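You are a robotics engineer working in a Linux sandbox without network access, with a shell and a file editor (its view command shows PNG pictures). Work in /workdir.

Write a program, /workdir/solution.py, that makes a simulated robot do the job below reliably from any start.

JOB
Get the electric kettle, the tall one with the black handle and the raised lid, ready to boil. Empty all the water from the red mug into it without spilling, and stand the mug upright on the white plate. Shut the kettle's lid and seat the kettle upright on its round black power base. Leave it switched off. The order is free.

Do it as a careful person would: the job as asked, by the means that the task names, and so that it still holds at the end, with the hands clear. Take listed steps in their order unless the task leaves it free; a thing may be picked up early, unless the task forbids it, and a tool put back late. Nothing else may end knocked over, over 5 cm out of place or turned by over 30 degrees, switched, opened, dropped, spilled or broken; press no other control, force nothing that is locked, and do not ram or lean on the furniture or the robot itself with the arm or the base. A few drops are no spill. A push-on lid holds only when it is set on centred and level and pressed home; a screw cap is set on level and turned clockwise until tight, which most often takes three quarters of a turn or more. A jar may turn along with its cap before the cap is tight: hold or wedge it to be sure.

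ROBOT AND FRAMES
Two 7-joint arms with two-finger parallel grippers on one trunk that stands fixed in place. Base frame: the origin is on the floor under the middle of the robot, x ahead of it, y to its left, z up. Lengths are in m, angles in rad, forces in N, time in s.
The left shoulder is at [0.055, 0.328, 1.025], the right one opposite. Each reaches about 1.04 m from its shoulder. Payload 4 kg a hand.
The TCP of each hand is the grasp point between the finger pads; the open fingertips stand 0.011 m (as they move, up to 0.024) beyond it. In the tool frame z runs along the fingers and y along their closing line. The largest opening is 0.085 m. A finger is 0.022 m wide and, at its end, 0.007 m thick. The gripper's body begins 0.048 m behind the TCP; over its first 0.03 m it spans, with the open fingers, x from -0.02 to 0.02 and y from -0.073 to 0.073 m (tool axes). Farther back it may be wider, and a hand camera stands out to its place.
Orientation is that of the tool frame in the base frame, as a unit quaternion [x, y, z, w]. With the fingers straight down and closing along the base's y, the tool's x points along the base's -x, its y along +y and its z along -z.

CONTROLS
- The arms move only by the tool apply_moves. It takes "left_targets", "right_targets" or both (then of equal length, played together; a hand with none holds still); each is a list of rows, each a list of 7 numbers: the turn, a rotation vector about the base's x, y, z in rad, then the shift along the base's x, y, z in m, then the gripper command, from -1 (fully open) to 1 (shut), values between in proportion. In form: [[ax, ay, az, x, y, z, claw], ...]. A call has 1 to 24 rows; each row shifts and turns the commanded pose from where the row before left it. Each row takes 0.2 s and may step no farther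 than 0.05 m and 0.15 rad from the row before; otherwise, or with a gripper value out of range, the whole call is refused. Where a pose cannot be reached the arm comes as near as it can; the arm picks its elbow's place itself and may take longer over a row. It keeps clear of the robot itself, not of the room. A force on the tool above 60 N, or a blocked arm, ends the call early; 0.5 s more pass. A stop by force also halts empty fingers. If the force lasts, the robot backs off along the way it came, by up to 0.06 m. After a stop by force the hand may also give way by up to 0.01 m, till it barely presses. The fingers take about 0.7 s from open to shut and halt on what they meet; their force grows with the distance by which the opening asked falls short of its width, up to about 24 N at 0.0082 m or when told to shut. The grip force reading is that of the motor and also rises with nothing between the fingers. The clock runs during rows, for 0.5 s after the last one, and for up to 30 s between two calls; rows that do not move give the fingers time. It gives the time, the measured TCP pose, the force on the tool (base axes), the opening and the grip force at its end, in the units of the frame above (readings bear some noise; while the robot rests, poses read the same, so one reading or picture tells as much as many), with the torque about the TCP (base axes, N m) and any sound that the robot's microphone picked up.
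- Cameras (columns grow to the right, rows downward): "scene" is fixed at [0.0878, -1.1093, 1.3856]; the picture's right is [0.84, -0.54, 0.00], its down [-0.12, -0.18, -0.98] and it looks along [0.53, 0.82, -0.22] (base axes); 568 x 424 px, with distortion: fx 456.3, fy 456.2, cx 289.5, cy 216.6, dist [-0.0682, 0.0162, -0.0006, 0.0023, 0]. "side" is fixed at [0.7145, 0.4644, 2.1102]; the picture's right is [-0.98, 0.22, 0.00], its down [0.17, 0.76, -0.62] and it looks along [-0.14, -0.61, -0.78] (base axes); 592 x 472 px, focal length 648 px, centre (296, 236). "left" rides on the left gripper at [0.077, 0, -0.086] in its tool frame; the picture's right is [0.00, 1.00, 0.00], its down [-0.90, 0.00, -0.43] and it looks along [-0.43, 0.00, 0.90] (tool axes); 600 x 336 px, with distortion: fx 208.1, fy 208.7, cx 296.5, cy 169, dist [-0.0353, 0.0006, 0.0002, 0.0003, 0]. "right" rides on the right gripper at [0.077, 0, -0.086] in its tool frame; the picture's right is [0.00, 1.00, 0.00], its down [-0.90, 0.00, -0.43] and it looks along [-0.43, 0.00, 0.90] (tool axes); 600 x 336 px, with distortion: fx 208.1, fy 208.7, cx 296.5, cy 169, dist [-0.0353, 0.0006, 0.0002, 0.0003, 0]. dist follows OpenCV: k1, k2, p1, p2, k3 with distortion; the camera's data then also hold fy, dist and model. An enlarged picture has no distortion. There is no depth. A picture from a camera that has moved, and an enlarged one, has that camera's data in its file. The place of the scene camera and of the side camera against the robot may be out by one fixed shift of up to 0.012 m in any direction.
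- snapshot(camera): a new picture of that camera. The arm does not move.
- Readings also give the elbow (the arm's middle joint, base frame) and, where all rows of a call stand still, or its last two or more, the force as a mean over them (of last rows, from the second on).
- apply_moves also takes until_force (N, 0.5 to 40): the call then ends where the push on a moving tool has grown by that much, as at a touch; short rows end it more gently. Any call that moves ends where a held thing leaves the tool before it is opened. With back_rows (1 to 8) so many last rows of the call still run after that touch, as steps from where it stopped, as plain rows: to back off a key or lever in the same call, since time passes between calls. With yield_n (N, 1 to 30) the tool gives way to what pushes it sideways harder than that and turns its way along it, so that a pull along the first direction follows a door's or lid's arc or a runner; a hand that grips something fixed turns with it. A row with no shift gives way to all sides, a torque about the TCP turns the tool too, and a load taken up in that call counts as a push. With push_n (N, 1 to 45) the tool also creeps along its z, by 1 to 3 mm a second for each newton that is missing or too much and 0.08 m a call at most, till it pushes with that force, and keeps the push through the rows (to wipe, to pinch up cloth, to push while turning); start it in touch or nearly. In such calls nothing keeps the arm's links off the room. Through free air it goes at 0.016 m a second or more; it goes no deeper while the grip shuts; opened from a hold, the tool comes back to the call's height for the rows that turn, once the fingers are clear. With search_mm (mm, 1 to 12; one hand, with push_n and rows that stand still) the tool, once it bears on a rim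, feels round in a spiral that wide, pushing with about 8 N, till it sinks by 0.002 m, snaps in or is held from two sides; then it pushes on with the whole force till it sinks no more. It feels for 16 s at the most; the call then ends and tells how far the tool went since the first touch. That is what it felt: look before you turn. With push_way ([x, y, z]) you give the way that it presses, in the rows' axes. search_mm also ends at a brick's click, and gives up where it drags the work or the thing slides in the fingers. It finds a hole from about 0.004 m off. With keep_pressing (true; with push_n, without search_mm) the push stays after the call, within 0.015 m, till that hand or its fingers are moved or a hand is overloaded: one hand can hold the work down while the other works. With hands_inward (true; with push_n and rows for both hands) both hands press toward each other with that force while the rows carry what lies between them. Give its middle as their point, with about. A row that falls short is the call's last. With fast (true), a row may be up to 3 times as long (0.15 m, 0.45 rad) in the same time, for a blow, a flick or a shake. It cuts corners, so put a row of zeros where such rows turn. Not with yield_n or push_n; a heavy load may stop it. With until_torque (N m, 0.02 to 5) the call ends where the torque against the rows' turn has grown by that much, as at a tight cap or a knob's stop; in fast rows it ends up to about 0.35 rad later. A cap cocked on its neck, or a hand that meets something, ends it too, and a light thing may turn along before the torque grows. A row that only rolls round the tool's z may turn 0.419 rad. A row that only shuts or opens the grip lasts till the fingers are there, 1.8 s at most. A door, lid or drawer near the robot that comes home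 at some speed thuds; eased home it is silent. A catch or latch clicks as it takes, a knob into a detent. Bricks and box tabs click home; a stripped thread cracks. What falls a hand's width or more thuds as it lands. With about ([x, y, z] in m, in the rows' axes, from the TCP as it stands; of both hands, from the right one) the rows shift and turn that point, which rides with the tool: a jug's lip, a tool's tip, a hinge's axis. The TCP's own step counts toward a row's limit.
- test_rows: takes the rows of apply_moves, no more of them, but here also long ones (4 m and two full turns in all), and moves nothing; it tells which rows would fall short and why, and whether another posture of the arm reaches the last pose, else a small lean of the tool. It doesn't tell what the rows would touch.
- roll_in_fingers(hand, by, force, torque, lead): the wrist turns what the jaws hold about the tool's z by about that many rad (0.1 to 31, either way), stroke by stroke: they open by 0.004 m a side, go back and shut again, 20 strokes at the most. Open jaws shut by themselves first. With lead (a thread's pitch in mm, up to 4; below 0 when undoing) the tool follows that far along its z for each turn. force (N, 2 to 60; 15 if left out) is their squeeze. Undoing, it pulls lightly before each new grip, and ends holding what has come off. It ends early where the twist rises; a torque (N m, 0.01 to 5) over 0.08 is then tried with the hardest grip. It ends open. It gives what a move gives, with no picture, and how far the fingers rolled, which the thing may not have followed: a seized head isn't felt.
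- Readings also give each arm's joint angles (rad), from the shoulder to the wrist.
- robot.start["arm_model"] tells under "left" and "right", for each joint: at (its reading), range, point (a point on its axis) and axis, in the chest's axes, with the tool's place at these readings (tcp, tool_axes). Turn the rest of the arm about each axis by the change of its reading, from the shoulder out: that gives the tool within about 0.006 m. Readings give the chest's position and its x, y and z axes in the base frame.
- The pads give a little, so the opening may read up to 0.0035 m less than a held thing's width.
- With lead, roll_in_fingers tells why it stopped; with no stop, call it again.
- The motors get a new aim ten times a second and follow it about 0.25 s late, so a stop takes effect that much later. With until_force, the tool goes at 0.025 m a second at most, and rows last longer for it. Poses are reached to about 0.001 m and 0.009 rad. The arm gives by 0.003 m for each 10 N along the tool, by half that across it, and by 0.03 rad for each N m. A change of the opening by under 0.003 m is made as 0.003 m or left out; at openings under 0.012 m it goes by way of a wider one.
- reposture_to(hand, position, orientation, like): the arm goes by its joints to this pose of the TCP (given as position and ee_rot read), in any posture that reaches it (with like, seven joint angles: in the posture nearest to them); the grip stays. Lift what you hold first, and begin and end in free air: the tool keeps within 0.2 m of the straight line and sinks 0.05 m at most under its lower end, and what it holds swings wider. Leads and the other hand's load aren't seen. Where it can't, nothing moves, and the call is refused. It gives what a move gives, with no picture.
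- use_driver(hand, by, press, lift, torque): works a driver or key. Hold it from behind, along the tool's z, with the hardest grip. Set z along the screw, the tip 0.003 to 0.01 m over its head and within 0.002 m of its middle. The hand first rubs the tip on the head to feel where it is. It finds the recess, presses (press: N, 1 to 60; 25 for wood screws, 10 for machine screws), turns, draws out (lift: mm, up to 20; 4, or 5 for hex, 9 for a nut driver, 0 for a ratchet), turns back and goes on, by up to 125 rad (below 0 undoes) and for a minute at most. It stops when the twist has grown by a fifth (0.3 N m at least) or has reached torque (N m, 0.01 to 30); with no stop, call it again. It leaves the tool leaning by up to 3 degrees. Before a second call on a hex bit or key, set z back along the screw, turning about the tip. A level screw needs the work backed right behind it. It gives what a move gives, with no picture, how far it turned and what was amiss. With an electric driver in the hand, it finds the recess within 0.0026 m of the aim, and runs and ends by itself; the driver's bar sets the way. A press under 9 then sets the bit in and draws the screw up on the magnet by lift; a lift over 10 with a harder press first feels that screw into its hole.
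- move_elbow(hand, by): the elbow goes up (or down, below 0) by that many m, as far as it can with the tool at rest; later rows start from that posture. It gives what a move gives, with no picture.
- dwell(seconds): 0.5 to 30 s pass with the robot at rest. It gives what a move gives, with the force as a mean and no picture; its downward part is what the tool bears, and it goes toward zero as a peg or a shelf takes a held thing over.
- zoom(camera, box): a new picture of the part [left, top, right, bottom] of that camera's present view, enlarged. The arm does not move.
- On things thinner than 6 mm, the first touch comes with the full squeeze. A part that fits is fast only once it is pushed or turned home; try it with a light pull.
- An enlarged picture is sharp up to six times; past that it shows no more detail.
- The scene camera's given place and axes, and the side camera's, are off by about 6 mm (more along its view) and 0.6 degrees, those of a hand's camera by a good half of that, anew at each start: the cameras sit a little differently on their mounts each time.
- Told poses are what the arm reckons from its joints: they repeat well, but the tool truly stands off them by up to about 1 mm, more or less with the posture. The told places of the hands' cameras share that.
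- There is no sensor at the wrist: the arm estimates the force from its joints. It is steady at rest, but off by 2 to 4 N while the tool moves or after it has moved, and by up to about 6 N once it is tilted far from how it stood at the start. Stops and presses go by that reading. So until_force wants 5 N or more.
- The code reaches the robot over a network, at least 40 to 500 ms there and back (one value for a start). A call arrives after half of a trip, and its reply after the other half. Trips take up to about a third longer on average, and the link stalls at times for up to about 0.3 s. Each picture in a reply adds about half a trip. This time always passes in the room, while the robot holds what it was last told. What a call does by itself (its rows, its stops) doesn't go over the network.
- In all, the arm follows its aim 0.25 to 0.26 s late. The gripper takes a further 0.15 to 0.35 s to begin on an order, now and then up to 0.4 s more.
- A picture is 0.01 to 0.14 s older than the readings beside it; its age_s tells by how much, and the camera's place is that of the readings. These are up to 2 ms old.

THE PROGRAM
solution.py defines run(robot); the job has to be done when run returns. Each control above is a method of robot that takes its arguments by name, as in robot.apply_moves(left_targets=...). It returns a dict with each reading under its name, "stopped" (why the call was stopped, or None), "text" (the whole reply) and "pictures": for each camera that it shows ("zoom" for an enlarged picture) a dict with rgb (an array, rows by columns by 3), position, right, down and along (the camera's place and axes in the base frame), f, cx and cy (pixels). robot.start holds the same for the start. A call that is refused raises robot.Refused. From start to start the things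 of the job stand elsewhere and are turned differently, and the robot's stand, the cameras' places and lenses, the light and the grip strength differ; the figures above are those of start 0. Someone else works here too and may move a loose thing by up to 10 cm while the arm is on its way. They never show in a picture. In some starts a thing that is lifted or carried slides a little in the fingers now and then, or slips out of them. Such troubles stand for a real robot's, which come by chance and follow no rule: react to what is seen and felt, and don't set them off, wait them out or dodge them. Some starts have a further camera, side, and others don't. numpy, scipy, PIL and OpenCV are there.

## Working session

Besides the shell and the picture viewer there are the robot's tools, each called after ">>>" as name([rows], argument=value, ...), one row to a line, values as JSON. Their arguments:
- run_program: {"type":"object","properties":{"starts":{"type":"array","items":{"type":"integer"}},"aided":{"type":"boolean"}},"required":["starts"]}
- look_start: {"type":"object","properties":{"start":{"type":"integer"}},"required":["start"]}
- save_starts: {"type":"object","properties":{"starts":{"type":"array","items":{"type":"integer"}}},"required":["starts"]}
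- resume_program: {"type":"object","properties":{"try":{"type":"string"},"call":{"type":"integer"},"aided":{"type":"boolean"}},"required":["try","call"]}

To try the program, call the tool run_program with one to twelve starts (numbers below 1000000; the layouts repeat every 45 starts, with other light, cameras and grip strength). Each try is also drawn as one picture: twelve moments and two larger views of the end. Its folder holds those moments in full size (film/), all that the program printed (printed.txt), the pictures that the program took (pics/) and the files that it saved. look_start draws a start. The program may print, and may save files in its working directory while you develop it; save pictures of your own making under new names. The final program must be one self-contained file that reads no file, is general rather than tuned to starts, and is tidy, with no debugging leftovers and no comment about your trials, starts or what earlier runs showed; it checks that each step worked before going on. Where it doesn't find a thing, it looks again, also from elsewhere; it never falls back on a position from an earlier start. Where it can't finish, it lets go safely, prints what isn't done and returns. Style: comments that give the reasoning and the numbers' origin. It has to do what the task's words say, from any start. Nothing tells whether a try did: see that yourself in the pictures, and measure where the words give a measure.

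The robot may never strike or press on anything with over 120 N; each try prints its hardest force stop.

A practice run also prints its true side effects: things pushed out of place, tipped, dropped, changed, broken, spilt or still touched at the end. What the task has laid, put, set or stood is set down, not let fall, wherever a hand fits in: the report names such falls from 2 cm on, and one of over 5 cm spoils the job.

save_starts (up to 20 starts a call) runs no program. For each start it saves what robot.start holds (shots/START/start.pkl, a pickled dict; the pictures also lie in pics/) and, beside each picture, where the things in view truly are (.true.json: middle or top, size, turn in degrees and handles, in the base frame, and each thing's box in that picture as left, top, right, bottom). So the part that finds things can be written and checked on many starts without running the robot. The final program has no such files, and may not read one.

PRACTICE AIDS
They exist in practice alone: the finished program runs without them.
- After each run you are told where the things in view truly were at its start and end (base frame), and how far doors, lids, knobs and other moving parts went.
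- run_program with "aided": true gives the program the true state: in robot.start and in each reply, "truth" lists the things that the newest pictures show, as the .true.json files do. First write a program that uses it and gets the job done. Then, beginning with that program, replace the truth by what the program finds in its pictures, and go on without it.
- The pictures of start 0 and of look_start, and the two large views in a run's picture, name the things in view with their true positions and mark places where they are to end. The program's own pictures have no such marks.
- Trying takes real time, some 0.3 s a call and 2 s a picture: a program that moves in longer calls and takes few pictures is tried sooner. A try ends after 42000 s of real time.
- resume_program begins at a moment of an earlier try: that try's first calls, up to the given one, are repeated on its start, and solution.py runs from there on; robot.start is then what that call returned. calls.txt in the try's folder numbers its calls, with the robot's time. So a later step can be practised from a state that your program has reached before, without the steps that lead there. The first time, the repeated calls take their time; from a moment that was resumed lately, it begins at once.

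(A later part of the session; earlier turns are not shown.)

View /workdir/v/a.png

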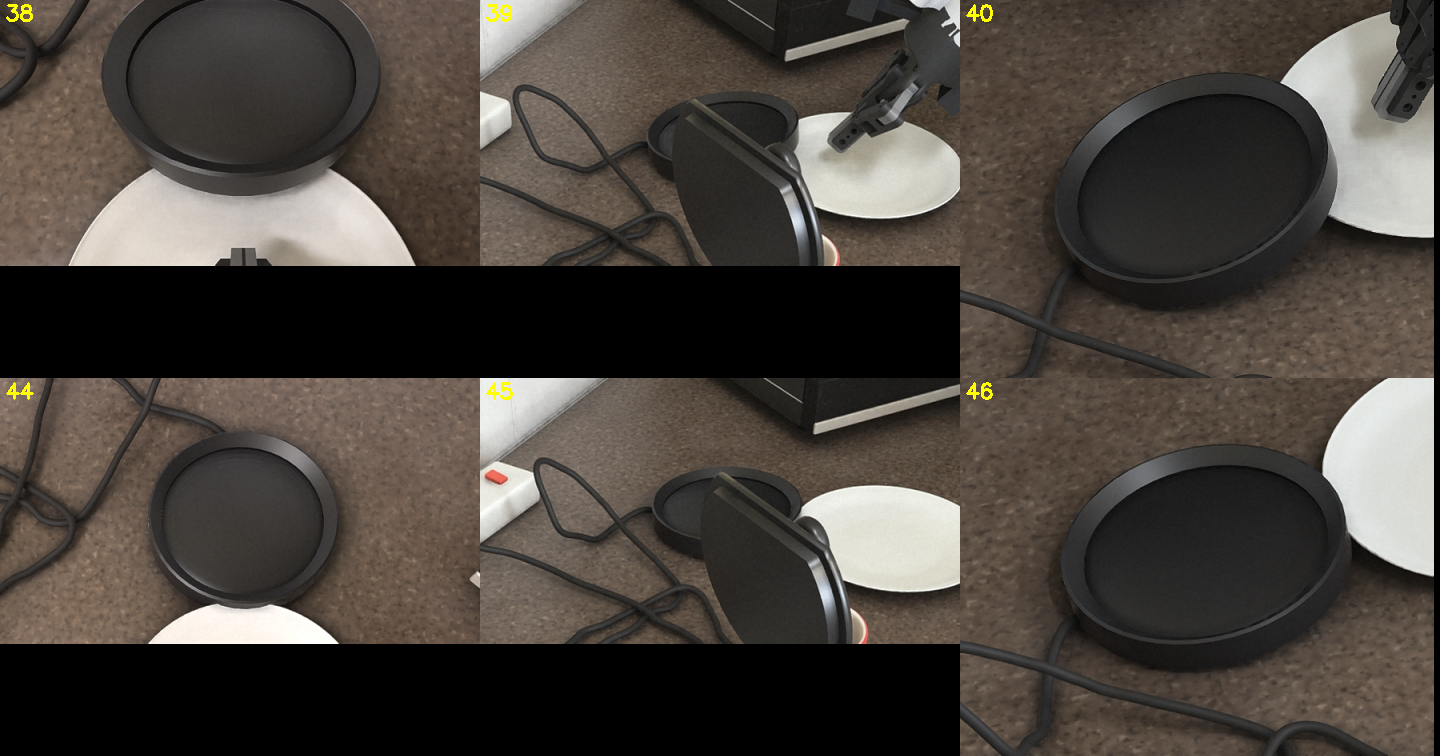

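```bash
cd /workdir && wc -l src/*.py && cat src/a_geometry.py src/b_things.py
```

```text
  167 src/a_geometry.py
  267 src/b_things.py
  228 src/c_arm.py
  350 src/d_plan.py
   84 src/e_camera.py
  133 src/f_fit.py
  234 src/g_eyes.py
  320 src/h_handling.py
  184 src/i_job.py
 1967 total
"""Empty the red mug into the kettle, stand it on the plate, shut the lid and seat the kettle.

The things are found with the hand cameras, by fitting their measured shapes to the pictures.
The right hand does the work; the left one watches, and helps where it reaches better.
Every move is picked from many candidates with a model of the arm and of what stands around.
Lengths are in m and angles in rad. A pose is a 4 x 4 matrix in the base frame.
"""
from collections import namedtuple
from itertools import product

import cv2
import numpy as np
from scipy.spatial import ConvexHull
from scipy.spatial.distance import cdist
from scipy.spatial.transform import Rotation

DEG = np.pi / 180
UP = np.array([0.0, 0.0, 1.0])
COUNTER = 0.92  # height of the worktop


class Failed(Exception):
    """A step cannot be finished; the message says why."""


# ---------------------------------------------------------------- geometry

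def norm(v):
    return np.sqrt(np.einsum("...i,...i", v, v))


def unit(v):
    v = np.asarray(v, float)
    return v / (norm(v)[..., None] + 1e-12)


def wrap(angle):
    return (angle + np.pi) % (2 * np.pi) - np.pi


def heading(azimuth):
    return np.stack([np.cos(azimuth), np.sin(azimuth), np.zeros_like(azimuth)], -1)


def bearing(v):
    return np.arctan2(v[..., 1], v[..., 0])


def pose(place=(0, 0, 0), turn=(0, 0, 0)):
    """Poses from places and rotation vectors."""
    place, turn = np.broadcast_arrays(np.asarray(place, float), np.asarray(turn, float))
    out = np.zeros(place.shape[:-1] + (4, 4))
    matrices = Rotation.from_rotvec(turn.reshape(-1, 3).copy()).as_matrix()
    out[..., :3, :3] = matrices.reshape(place.shape + (3,))
    out[..., :3, 3] = place
    out[..., 3, 3] = 1
    return out


def standing(place, yaw=0.0):
    return pose(place, np.multiply.outer(yaw, UP))


def aimed(place, azimuth, pitch):
    """The tool pointing along an azimuth and pitched down, with its camera on top."""
    level = pose(turn=np.pi * unit([1, 0, 1]))
    return standing(place, azimuth) @ pose(turn=np.multiply.outer(pitch, [0, 1, 0])) @ level


def origin(frame):
    return frame[..., :3, 3]


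def yaw_of(frame):
    return bearing(frame[..., :3, 0])


def tilt_of(frame):
    return np.arccos(np.clip(frame[..., 2, 2], -1, 1))


def inverse(frame):
    return np.linalg.inv(frame)


def apply(frame, points):
    """Points (n x 3) of a frame, or of each of many frames, in the base frame."""
    return points @ np.swapaxes(frame[..., :3, :3], -1, -2) + frame[..., None, :3, 3]


def shifted(frame, by):
    return pose(by) @ frame


def backed(tool, by):
    return tool @ pose([0, 0, -by])


def turned(frame, about, turn):
    about = np.asarray(about, float)
    return pose(about, turn) @ pose(-about) @ frame


def turn_between(first, last):
    change = last[..., :3, :3] @ np.swapaxes(first[..., :3, :3], -1, -2)
    return Rotation.from_matrix(change.reshape(-1, 3, 3)).as_rotvec().reshape(change.shape[:-1])


def alike(first, last, shift, turn):
    return norm(origin(last) - origin(first)) < shift and norm(turn_between(first, last)) < turn


def line(first, last, steps):
    """Poses on the straight way from first (left out) to last, along a new last list axis."""
    first, last = np.broadcast_arrays(first, last)
    part = np.linspace(0, 1, steps + 1)[1:, None]
    out = pose(turn=turn_between(first, last)[..., None, :] * part) @ first[..., None, :, :]
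    out[..., :3, 3] = origin(first)[..., None, :] + (origin(last) - origin(first))[..., None, :] * part
    return out


def route(keys, steps):
    """Straight legs through key poses, the first one included."""
    keys = np.broadcast_arrays(*keys)
    legs = [line(a, b, n) for a, b, n in zip(keys, keys[1:], steps)]
    return np.concatenate([keys[0][..., None, :, :]] + legs, -3)


def choices(*values):
    """All combinations of the values, as one flat array for each."""
    return [grid.ravel() for grid in np.meshgrid(*values, indexing="ij")]


def circle(radius, height, count):
    return radius * heading(np.arange(count) * 2 * np.pi / count) + height * UP


def resampled(corners, step):
    """Points at even steps along a polyline."""
    run = np.r_[0, np.cumsum(norm(np.diff(corners, axis=0)))]
    at = np.linspace(0, run[-1], int(run[-1] / step) + 2)
    return np.column_stack([np.interp(at, run, column) for column in corners.T])


def spheres(centres, radius):
    centres = np.asarray(centres, float).reshape(-1, 3)
    return np.column_stack([centres, np.full(len(centres), radius)])


def placed_spheres(rows, frame):
    return np.column_stack([apply(frame, rows[:, :3]), rows[:, 3]])


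def to_polyline(points, corners):
    nearest = np.inf
    for a, b in zip(corners, corners[1:]):
        along = np.clip((points - a) @ (b - a) / ((b - a) @ (b - a)), 0, 1)
        nearest = np.minimum(nearest, norm(points - a - along[..., None] * (b - a)))
    return nearest


def to_cylinder(points, radius, low, high):
    """Signed distance to a solid cylinder round the z axis."""
    out = np.hypot(points[..., 0], points[..., 1]) - radius
    over = np.maximum(low - points[..., 2], points[..., 2] - high)
    return np.hypot(np.maximum(out, 0), np.maximum(over, 0)) + np.minimum(np.maximum(out, over), 0)


# ---------------------------------------------------------------- edges
# An edge is a row of numbers: a point, the edge's direction there, a direction that leads out across
# it, its cue, and whether it shows only as part of the thing's outline.

# What the colour does on the way out across an edge, as weights of red, green and blue.
RED, WHITE, DARK, ANY = range(4)
CUES = np.array([[-0.8, 0.4, 0.4], [0, -0.5, -0.5], [1.3, 0.3, -0.6], [0, 0, 0]])
SPACING = 0.005


def edges(points, along, outward, cue, outline):
    return np.column_stack([points, along, outward, np.full((len(points), 2), [cue, outline])])


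def ring(radius, height, cue, outline=False):
    outward = circle(1, 0, int(2 * np.pi * radius / SPACING))
    return edges(radius * outward + height * UP, np.cross(UP, outward), outward, cue, outline)


def flanks(wall, eye, cue):
    """The two lines along which a round wall (rows of height and radius) turns away from the eye."""
    z, radius = resampled(wall, SPACING).T
    slope = np.gradient(radius, z)
    half = np.arccos(np.clip((radius + slope * (eye[2] - z)) / norm(eye[:2]), -1, 1))
    seen = (half > 0.3) & (half < np.pi - 0.3)
    z, radius, slope, half = (np.tile(column[seen], 2)[:, None] for column in (z, radius, slope, half))
    outward = heading(bearing(eye) + half[:, 0] * np.repeat([1, -1], seen.sum()))
    return edges(radius * outward + z * UP, UP + slope * outward, outward, cue, True)


def tube(corners, thick, wide, eye, cue, outline):
    """The two sides of a handle in the x-z plane, whose oval section has these half axes."""
    middle = resampled(corners, SPACING)
    along = unit(np.gradient(middle, axis=0))
    across = unit(np.cross(along, eye - middle))
    scale = np.array([thick, wide, thick])
    offset = scale * unit(scale * across)
    return np.vstack([edges(middle + side * offset, along, side * across, cue, outline) for side in (1, -1)])


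def placed(rows, frame):
    turn = frame[:3, :3].T
    return np.column_stack([apply(frame, rows[:, :3]), rows[:, 3:6] @ turn, rows[:, 6:9] @ turn, rows[:, 9:]])


# ---------------------------------------------------------------- the things
# Sizes are measured on enlarged pictures. Each thing's frame lies in the middle of its foot,
# with z up and x toward its handle. REACH is the radius of a ball round its middle that holds all
# of it; AROUND is how much free worktop is counted on beside it. MARK tells how it is found from
# above: the height of its round top, the radius and cue of each ring there, and its colour.

class Thing:
    HANDLE = None

    def __init__(self):
        self.pose = None

    @property
    def place(self):
        return origin(self.pose)

    @property
    def middle(self):
        return self.place + self.pose[:3, 2] * self.HEIGHT / 2

    def distance(self, points):
        """Signed distance of points in the base frame to the thing."""
        return self.solid((points - self.place) @ self.pose[:3, :3])

    def overlaps(self, other):
        return norm((self.place - other.place)[:2]) < self.RADIUS + other.RADIUS - 0.005


# A handle's bar is gripped at a place, with the TCP a little short of it. The hand comes at a skew to
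# either side of the handle's direction, at one of the pitches (the first is best), and is rolled so
# that the inner finger is the upper one (all in degrees). The fingers go in opened to gap and shut to width.
Grip = namedtuple("Grip", "place short skew pitches roll gap width")


class Vessel(Thing):
    """A thing that is carried by its handle.

    FOOT is the radius that it stands on. It weighs WEIGHT (N) when it is set down, sags by about SAG
    in the fingers, and is lifted by RISE at a time, which lets it tip by no more than 10 degrees.
    """

    def sagged(self):
        """Its pose in its own former frame after it has sagged about the grip."""
        return turned(np.eye(4), self.GRIP.place, [0, -self.SAG, 0])

    def bottom(self, frame):
        return origin(frame)[..., 2] - self.FOOT * np.sin(tilt_of(frame))

    def at_height(self, frame, bottom):
        return shifted(frame, (bottom - self.bottom(frame))[..., None] * UP)

    def landing(self, hanging, rest):
        """How it is to meet its resting place: square to it but for the sag of its nose, which lands first."""
        frame = standing([0, 0, 0], yaw_of(rest) - yaw_of(hanging)) @ hanging
        dip = np.minimum((inverse(rest) @ frame)[..., 0, 2], 0)
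        return rest @ turned(np.eye(4), [-self.FOOT, 0, 0], np.multiply.outer(dip, [0, 1, 0]))


class Mug(Vessel):
    name = "mug"
    RADIUS, HEIGHT, REACH, AROUND, FOOT = 0.039, 0.095, 0.09, 0.09, 0.037
    HANDLE = np.array([[0.041, 0, 0.073], [0.0463, 0, 0.081], [0.053, 0, 0.083], [0.0624, 0, 0.0786],
                       [0.070, 0, 0.068], [0.072, 0, 0.0575], [0.0696, 0, 0.0475], [0.0633, 0, 0.036],
                       [0.056, 0, 0.0265], [0.047, 0, 0.0204], [0.0395, 0, 0.014]])
    GRIP = Grip([0.0695, 0, 0.056], 0.007, 100, [25, 18, 35], 0, 0.024, 0.013)
    MARK = 0.0966, [(0.0385, WHITE)], RED
    WEIGHT, SAG, RISE = 2, 11 * DEG, 0.015

    def carried(self, frame):
        """It is kept level, however it sags in the fingers."""
        return standing(origin(frame), yaw_of(frame))

    def solid(self, points):
        return np.minimum(to_cylinder(points, self.RADIUS, 0, self.HEIGHT), to_polyline(points, self.HANDLE) - 0.0045)

    def edges(self, eye):
        wall = np.array([[0.007, 0.0381], [0.09, 0.0399]])
        return np.vstack([ring(0.0382, 0.0966, WHITE), ring(0.0381, 0.006, RED, True), flanks(wall, eye, RED),
                          tube(self.HANDLE, 0.0046, 0.0072, eye, RED, True)])

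    def hull(self):
        wall = [circle(self.RADIUS - 0.004, z, 14) for z in np.linspace(0.004, self.HEIGHT - 0.004, 5)]
        return np.vstack([spheres(wall, 0.005), spheres(resampled(self.HANDLE, 0.015), 0.007)])


class Kettle(Vessel):
    name = "kettle"
    RADIUS, HEIGHT, REACH, AROUND, FOOT = 0.0675, 0.215, 0.23, 0.12, 0.064
    WALL = np.array([[0.014, 0.067], [0.05, 0.0675], [0.10, 0.0657], [0.165, 0.0603], [0.215, 0.055]])  # z, radius
    HANDLE = np.array([[0.060, 0, 0.207], [0.092, 0, 0.2045], [0.105, 0, 0.197], [0.1124, 0, 0.182],
                       [0.115, 0, 0.073], [0.108, 0, 0.059], [0.096, 0, 0.051], [0.070, 0, 0.0454]])
    # Rolled fingers meet the round bar one above the other, like a fork, and so bear the kettle's
    # leverage. They are kept flat and high in the loop, where it could not slide far down or off them.
    GRIP = Grip([0.113, 0, 0.157], -0.002, 94, [8, 14, 22], 25, 0.055, 0.038)
    GRIP_TO_TURN = Grip([0.1135, 0, 0.15], 0.003, 94, [40, 30, 50, 20], 0, 0.046, 0.026)
    MARK = 0.215, [(0.0525, DARK), (0.058, WHITE)], DARK
    WEIGHT, SAG, RISE = 17, 4 * DEG, 0.03
    SWITCH = np.array([[0.070, 0, 0.022], [0.108, 0, 0.023]])
    SPOUT = np.array([[-0.052, 0, 0.195], [-0.062, 0, 0.211]])
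    HINGE = np.array([0.0595, 0, 0.219])
    KNOB = np.array([-0.016, 0, 0.026])  # its top, from the middle of the lid
    RAISED = 82 * DEG

    def __init__(self):
        super().__init__()
        self.lid = self.RAISED

    def carried(self, frame):
        """It is left to hang as it does: levelling it would only pry the fingers apart."""
        return frame

    def lid_frame(self):
        """The middle of the lid in the kettle's frame; z is the lid's outer side."""
        return pose(self.HINGE, [0, self.lid, 0]) @ pose([-0.057, 0, 0])

    def solid(self, points):
        on_lid = apply(inverse(self.lid_frame()), points)
        dome = 0.009 * np.maximum(1 - (norm(on_lid[..., :2]) / 0.057) ** 2, 0)
        return np.minimum.reduce([
            to_cylinder(points, np.interp(points[..., 2], *self.WALL.T), 0, self.HEIGHT),
            to_polyline(points, self.HANDLE) - 0.013,
            to_polyline(points, self.SWITCH) - 0.011,
            to_polyline(points, self.SPOUT) - 0.007,
            np.maximum(to_cylinder(on_lid, 0.057, -0.002, dome), -0.047 - on_lid[..., 0]),  # cut off at the spout
            to_cylinder(on_lid - self.KNOB, 0.012, -0.02, 0)])

    def edges(self, eye):
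        lid = ring(0.057, 0, ANY)
        return np.vstack([
            ring(0.0538, self.HEIGHT, DARK), ring(0.0565, self.HEIGHT, WHITE),  # the bright rim
            ring(0.0567, 0.201, ANY), ring(0.0607, 0.165, ANY),  # the chrome band
            ring(0.0668, 0.014, ANY), flanks(self.WALL, eye, ANY), tube(self.HANDLE, 0.0098, 0.0164, eye, ANY, False),
            placed(lid[lid[:, 0] > -0.043], self.lid_frame())])

    def hull(self):
        wall = [circle(radius - 0.011, z, 12) for z, radius in self.WALL]
        rest = np.vstack([resampled(self.HANDLE, 0.03), self.SWITCH, self.SPOUT])
        return np.vstack([spheres(wall, 0.013), spheres(rest, 0.013)])


class Plate(Thing):
    name = "plate"
    RADIUS, HEIGHT, REACH, AROUND = 0.1, 0.0208, 0.1, 0.03
    FLOOR = 0.0065
    MARK = 0.0208, [(0.0997, WHITE)], WHITE
    spot = np.zeros(3)  # where the mug is to stand, from the middle

    def solid(self, points):
        return to_cylinder(points, self.RADIUS, 0, self.HEIGHT)

    def edges(self, eye):
        return ring(0.0997, self.HEIGHT, WHITE)

    def seat(self):
        return standing(self.place + self.spot + self.FLOOR * UP)


class Base(Thing):
    name = "power base"
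    RADIUS, HEIGHT, REACH, AROUND = 0.078, 0.023, 0.08, 0.02
    FLOOR = 0.016
    MARK = 0.02, [(0.0774, DARK)], DARK

    def solid(self, points):
        return to_cylinder(points, self.RADIUS, 0, self.HEIGHT)

    def edges(self, eye):
        return np.vstack([ring(0.0774, 0.0226, DARK, True), ring(0.078, 0.002, DARK, True), ring(0.067, 0.0158, ANY)])

    def seat(self):
        """A base that lies aslant on its cord is pressed about half flat by the kettle."""
        top = self.pose @ pose(self.FLOOR * UP, [0, 0, -yaw_of(self.pose)])
        return line(standing(origin(top)), top, 2)[0]


class Spot(Thing):
    """A free place on the worktop."""
    name = "worktop"

    def __init__(self, place):
        self.pose = standing(place)

    def seat(self):
        return self.pose


class Outline(Thing):
    """Edges that are looked for on their own, and that hide nothing."""

    def solid(self, points):
        return np.ones(points.shape[:-1])


class RaisedLid(Outline):
    """The part of the raised lid's rim that stands well clear of the kettle."""

    def __init__(self, kettle):
        self.pose = kettle.pose @ kettle.lid_frame()

    def edges(self, eye):
        rim = ring(0.057, 0, ANY)
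        return rim[(rim[:, 0] > -0.043) & (rim[:, 0] < 0.03)]


class Fingers(Outline):
    """The light strips on top of a hand's open pads. They show where its camera truly sits."""
    TOP, INNER, OUTER, ROOT = 0.011, 0.0442, 0.0494, -0.0261

    def __init__(self, arm):
        self.pose = arm.pose

    def edges(self, eye):
        parts = []
        for side in (-1, 1):
            for across, outward in ((self.INNER, -side), (self.OUTER, side)):
                points = [self.TOP, side * across, 0] + np.outer(np.linspace(self.ROOT + 0.004, -0.003, 24), UP)
                parts.append(edges(points, [UP] * 24, [[0, outward, 0]] * 24, WHITE, False))
            points = np.linspace([self.TOP, side * 0.046, self.ROOT], [self.TOP, side * 0.048, self.ROOT], 12)
            parts.append(edges(points, [[0, 1, 0]] * 12, [-UP] * 12, WHITE, False))
        return np.vstack(parts)
```

```bash
cd /workdir && cat src/c_arm.py
```

```text
# ---------------------------------------------------------------- the arms

OPEN = 0.085
UPPER_ARM, FOREARM, WRIST = 0.421, 0.314, 0.31  # from the shoulder to the elbow, the wrist's centre and the TCP
LINK = 0.055  # the radius that covers the arm's links
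ARM_WEIGHTS = 19.5, 19.2, 10.1  # the arm's own weight (N), lumped at the elbow, the wrist and the TCP
SHOULDER_TORQUE, WRIST_TORQUE = 34.5, 7.9  # reckoned with these weights, the motors give way past this (N m)


def fingertip(gap):
    """How far the fingertips stand beyond the TCP; they swing forward as they close."""
    return np.interp(gap, [0, 0.025, 0.047, 0.07, OPEN], [0.0245, 0.024, 0.021, 0.016, 0.011])


def hand_hull(gap):
    """Spheres (x, y, z, radius) in the tool frame that cover the hand, measured on side views."""
    tip, half = fingertip(gap), gap / 2
    x, y, z = choices([-0.005, 0.005], [-1, 1], [0.006, 0.018, 0.030])
    parts = [spheres(np.column_stack([x, y * (half + 0.0065), tip - z]), 0.0065)]
    x, y = choices([-0.006, 0.006], [-1, 1])
    knuckle, root = np.array([half + 0.015, tip - 0.051]), np.array([0.046 + 0.12 * gap, -0.072])
    for across, back in (knuckle, (knuckle + root) / 2, root):
        parts.append(spheres(np.column_stack([x, y * across, np.full(4, back)]), 0.013))
    x, y = choices([-0.012, 0, 0.012], [-0.014, 0, 0.014])
    return np.vstack(parts + [
        spheres(np.column_stack([x, y, np.full(9, -0.058)]), 0.010),  # palm
        spheres([[0, 0, -0.085]], 0.030),
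        spheres([[0, 0, z] for z in (-0.115, -0.15, -0.19, -0.23, -0.27)], 0.042),
        spheres([[0, 0, -WRIST]], LINK),
        spheres([[0.079, 0, -0.095], [-0.043, 0, -0.088], [-0.043, 0, -0.108]], 0.021),  # camera, its weight
        spheres([[0.053, y, -0.152] for y in (-0.03, 0, 0.03)], 0.021)])  # the wrist's own camera housing


class Chain:
    """One arm's kinematics, for many postures at once."""

    def __init__(self, start, side):
        model = start["arm_model"][side]
        chest = pose(start["chest position"])
        chest[:3, :3] = np.transpose(start["chest axes"])
        tool = pose(model["tcp"], Rotation.from_matrix(np.transpose(model["tool_axes"])).as_rotvec())
        self.tool = chest @ tool
        self.rest = np.array(model["at"])
        self.low, self.high = np.transpose(model["range"])
        self.points = apply(chest, np.array(model["point"]))
        self.axes = unit(np.array(model["axis"]) @ chest[:3, :3].T)
        self.cross = np.cross(np.eye(3), self.axes[:, None])
        self.shoulder = self.points[1]
        tool, _, axes = self.forward(np.zeros((1, 7)))
        self.upright, self.senses = tool[0, :3, :3], axes[0].sum(1).round()

    def forward(self, angles):
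        """The tool's poses, and the joints' places and axes, for n x 7 angles."""
        count, change = len(angles), angles - self.rest
        turn, shift = np.tile(np.eye(3), (count, 1, 1)), np.zeros((count, 3))
        points, axes = np.empty((count, 7, 3)), np.empty((count, 7, 3))
        for i, cross in enumerate(self.cross):
            points[:, i], axes[:, i] = turn @ self.points[i] + shift, turn @ self.axes[i]
            angle = change[:, i, None, None]
            turn = turn @ (np.eye(3) + np.sin(angle) * cross + (1 - np.cos(angle)) * (cross @ cross))
            shift = points[:, i] - turn @ self.points[i]
        moved = np.tile(np.eye(4), (count, 1, 1))
        moved[:, :3, :3], moved[:, :3, 3] = turn, shift
        return moved @ self.tool, points, axes

    def solve(self, angles, goal, rounds):
        """Damped least squares. Like the robot, it spends the spare joint on turning the joints least."""
        for left in range(rounds, -1, -1):
            tool, points, axes = self.forward(angles)
            twist = np.cross(tool[:, :3, :3], goal[..., :3, :3], axis=-2).sum(-1) / 2
            error = np.hstack([origin(goal) - origin(tool), WRIST * twist])
            if not left:
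                flipped = np.einsum("...ij,...ij", tool[:, :3, :3], goal[..., :3, :3]) < 1
                return angles, norm(error) + flipped
            jacobian = np.concatenate([np.cross(axes, origin(tool)[:, None] - points), WRIST * axes], 2)
            weights = np.linalg.solve(np.swapaxes(jacobian, 1, 2) @ jacobian + 1e-4 * np.eye(6), error[..., None])
            step = (jacobian @ weights)[..., 0]
            step *= np.minimum(1, 0.4 / (np.abs(step).max(1, keepdims=True) + 1e-9))
            angles = np.clip(angles + step, self.low, self.high)

    def postures(self, goals, swing, bend):
        """Postures for n poses, with the elbow swung left from its highest place and the wrist bent to a side (+-1).

        Shoulder and wrist are nearly ball joints, each a turn about z, y and z; a few steps do the rest.
        """
        def ball(turn, sign):
            return (np.arctan2(sign * turn[:, 1, 2], sign * turn[:, 0, 2]),
                    sign * np.arccos(np.clip(turn[:, 2, 2], -1, 1)),
                    np.arctan2(sign * turn[:, 2, 1], -sign * turn[:, 2, 0]))

        wrist = origin(backed(goals, WRIST)) - self.shoulder
        span, out, aside = norm(wrist), unit(wrist), unit(np.cross(UP, wrist))
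        lean = np.cos(swing)[:, None] * np.cross(out, aside) + np.sin(swing)[:, None] * aside
        along = np.clip((UPPER_ARM ** 2 + span ** 2 - FOREARM ** 2) / (2 * UPPER_ARM * span), -1, 1)[:, None]
        upper, hinge = along * out + np.sqrt(1 - along ** 2) * lean, np.cross(lean, out)
        elbow = np.arccos(np.clip((span ** 2 - UPPER_ARM ** 2 - FOREARM ** 2) / (2 * UPPER_ARM * FOREARM), -1, 1))
        at_shoulder = np.stack([np.cross(hinge, upper), hinge, upper], -1)
        at_elbow = at_shoulder @ pose(turn=np.outer(elbow, [0, 1, 0]))[:, :3, :3]
        at_wrist = np.swapaxes(at_elbow, 1, 2) @ goals[:, :3, :3] @ self.upright.T
        leans_back = np.abs(wrap(bearing(upper) - bearing(out))) > 120 * DEG
        angles = np.column_stack([*ball(at_shoulder, 1 - 2 * leans_back), elbow, *ball(at_wrist, bend)])
        return self.solve(np.clip(angles * self.senses, self.low, self.high), goals, 4)[0]

    def easiest(self, goal):
        """The least twisted posture for one pose with the elbow up."""
        return min(self.postures(np.array([goal, goal]), np.zeros(2), np.array([1, -1])), key=norm)

    def follow(self, angles, paths):
        """Postures along n paths, and each path's least distance to a joint's end (-1: not followed)."""
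        postures, slack = np.zeros(paths.shape[:2] + (7,)), np.full(len(paths), np.inf)
        alive = np.arange(len(paths))
        for i in range(paths.shape[1]):
            before = angles
            angles, error = self.solve(angles, paths[alive, i], 4)
            # Near a singular posture the joints race; such a path is as bad as one out of reach.
            kept = (error < 0.004) & (np.abs(angles - before).max(1, initial=0) < 0.9)
            # The elbow's last 0.35 rad before it is straight add under 0.012 m of reach.
            ends = np.minimum(np.minimum(angles - self.low, self.high - angles).min(1, initial=9), angles[:, 3] - 0.35)
            postures[alive, i], slack[alive] = angles, np.where(kept, np.minimum(slack[alive], ends), -1)
            angles, alive = angles[kept], alive[kept]
            if not len(alive):
                break
        return postures, slack

    def strain(self, angles, weight, centre):
        """The share of its strength that the most burdened joint needs for the arm and a load at this centre."""
        tool, joints, axes = self.forward(angles.reshape(-1, 7))
        loads = list(zip((*ARM_WEIGHTS, weight), (joints[:, 3], joints[:, 5], origin(tool), centre.reshape(-1, 3))))
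        shares, in_hand = [], loads[2:]
        for i, limit, borne in ((1, SHOULDER_TORQUE, loads), (4, WRIST_TORQUE, in_hand), (5, WRIST_TORQUE, in_hand)):
            moment = np.cross(sum(force * (place - joints[:, i]) for force, place in borne), UP)
            shares.append(np.abs((moment * axes[:, i]).sum(-1)) / limit)
        return np.max(shares, 0).reshape(angles.shape[:-1])

    def links(self, angles):
        """Centres of spheres along the upper arm's outer half and the forearm."""
        joints = self.forward(angles.reshape(-1, 7))[1]
        part = np.linspace(0, 1, 5)[:, None]
        pieces = [joints[:, None, a] + part * (joints[:, None, b] - joints[:, None, a]) for a, b in ((2, 3), (3, 5))]
        return np.concatenate(pieces, 1).reshape(angles.shape[:-1] + (10, 3))


class Arm:
    """One arm: its last readings and its elementary moves."""

    def __init__(self, robot, side):
        self.robot, self.side = robot, side
        self.chain = Chain(robot.start, side)
        self.claw = -1.0
        self.load = self.hold = None  # the thing held, and its pose in the tool frame
        self.heard = ""
        self.read(robot.start)

    def read(self, reply):
        def reading(name):
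            return np.array(reply[f"{self.side}_{name}"], float)

        self.pose = pose(reading("position"), Rotation.from_quat(reading("ee_rot")).as_rotvec())
        self.angles, self.force = reading("joint angles"), reading("ft_force")
        self.gap = float(reading("finger_gap"))
        self.heard += " ".join(row for row in reply["text"].splitlines() if row.startswith("heard"))
        if self.load:
            self.load.pose = self.pose @ self.hold
        return reply

    def hull(self):
        return np.vstack([placed_spheres(hand_hull(self.gap), self.pose), spheres(self.chain.links(self.angles), LINK)])

    def rows(self, path, step, turn):
        """Rows of even speed from the present pose through the poses of a path."""
        keys = np.concatenate([self.pose[None], np.reshape(path, (-1, 4, 4))])
        turns = turn_between(keys[:-1], keys[1:])
        spans = np.maximum(norm(np.diff(origin(keys), axis=0)) / step, norm(turns) / turn) + 1e-6
        run = np.r_[0, np.cumsum(spans)]
        # The speed rises and falls over two rows, so that water and loads stay calm.
        speed = np.ones(int(np.ceil(run[-1])) + 2)
        speed[[0, -1]] = 0.35
        at = np.cumsum(speed) * run[-1] / speed.sum()
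        leg = np.clip(np.searchsorted(run, at) - 1, 0, len(spans) - 1)
        part = ((at - run[leg]) / spans[leg])[:, None]
        poses = pose(turn=turns[leg] * part) @ keys[leg]
        poses[:, :3, 3] = origin(keys[leg]) + part * (origin(keys[leg + 1]) - origin(keys[leg]))
        return self.steps(poses)

    def steps(self, poses):
        poses = np.concatenate([self.pose[None], poses])
        moves = np.hstack([turn_between(poses[:-1], poses[1:]), np.diff(origin(poses), axis=0)])
        return [[*map(float, move), self.claw] for move in moves]

    def play(self, rows, **options):
        """Runs rows; returns why the arm stopped early, or None."""
        for part in np.array_split(np.arange(len(rows)), -(-len(rows) // 24)):
            targets = {f"{self.side}_targets": [rows[i] for i in part]}
            reply = self.read(self.robot.apply_moves(**targets, **options))
            if reply["stopped"]:
                return reply["stopped"]
        return None

    def move(self, path, step=0.03, turn=0.1, **options):
        return self.play(self.rows(path, step, turn), **options)

    def at(self, goal):
        return alike(self.pose, goal, 0.008, 0.06)

    def set_gap(self, gap):
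        self.claw = float(np.clip(1 - 2 * gap / OPEN, -1, 1))
        self.play([[0.0] * 6 + [self.claw]])

    def rest(self, seconds):
        self.read(self.robot.dwell(seconds=seconds))

    def can_follow(self, path):
        """The robot's own verdict on a path from here, since it picks its elbow itself."""
        picked = path[np.unique(np.linspace(0, len(path) - 1, 24).round().astype(int))]
        reply = self.robot.test_rows(**{f"{self.side}_targets": self.steps(picked)})
        return "would fall short" not in reply["text"]

    def reposture(self, angles, goal=None):
        goal = self.chain.forward(angles[None])[0][0] if goal is None else goal
        try:
            self.read(self.robot.reposture_to(
                hand=self.side, position=origin(goal).tolist(), like=angles.tolist(),
                orientation=Rotation.from_matrix(goal[:3, :3]).as_quat().tolist()))
        except self.robot.Refused:
            return False
        return self.at(goal)
```

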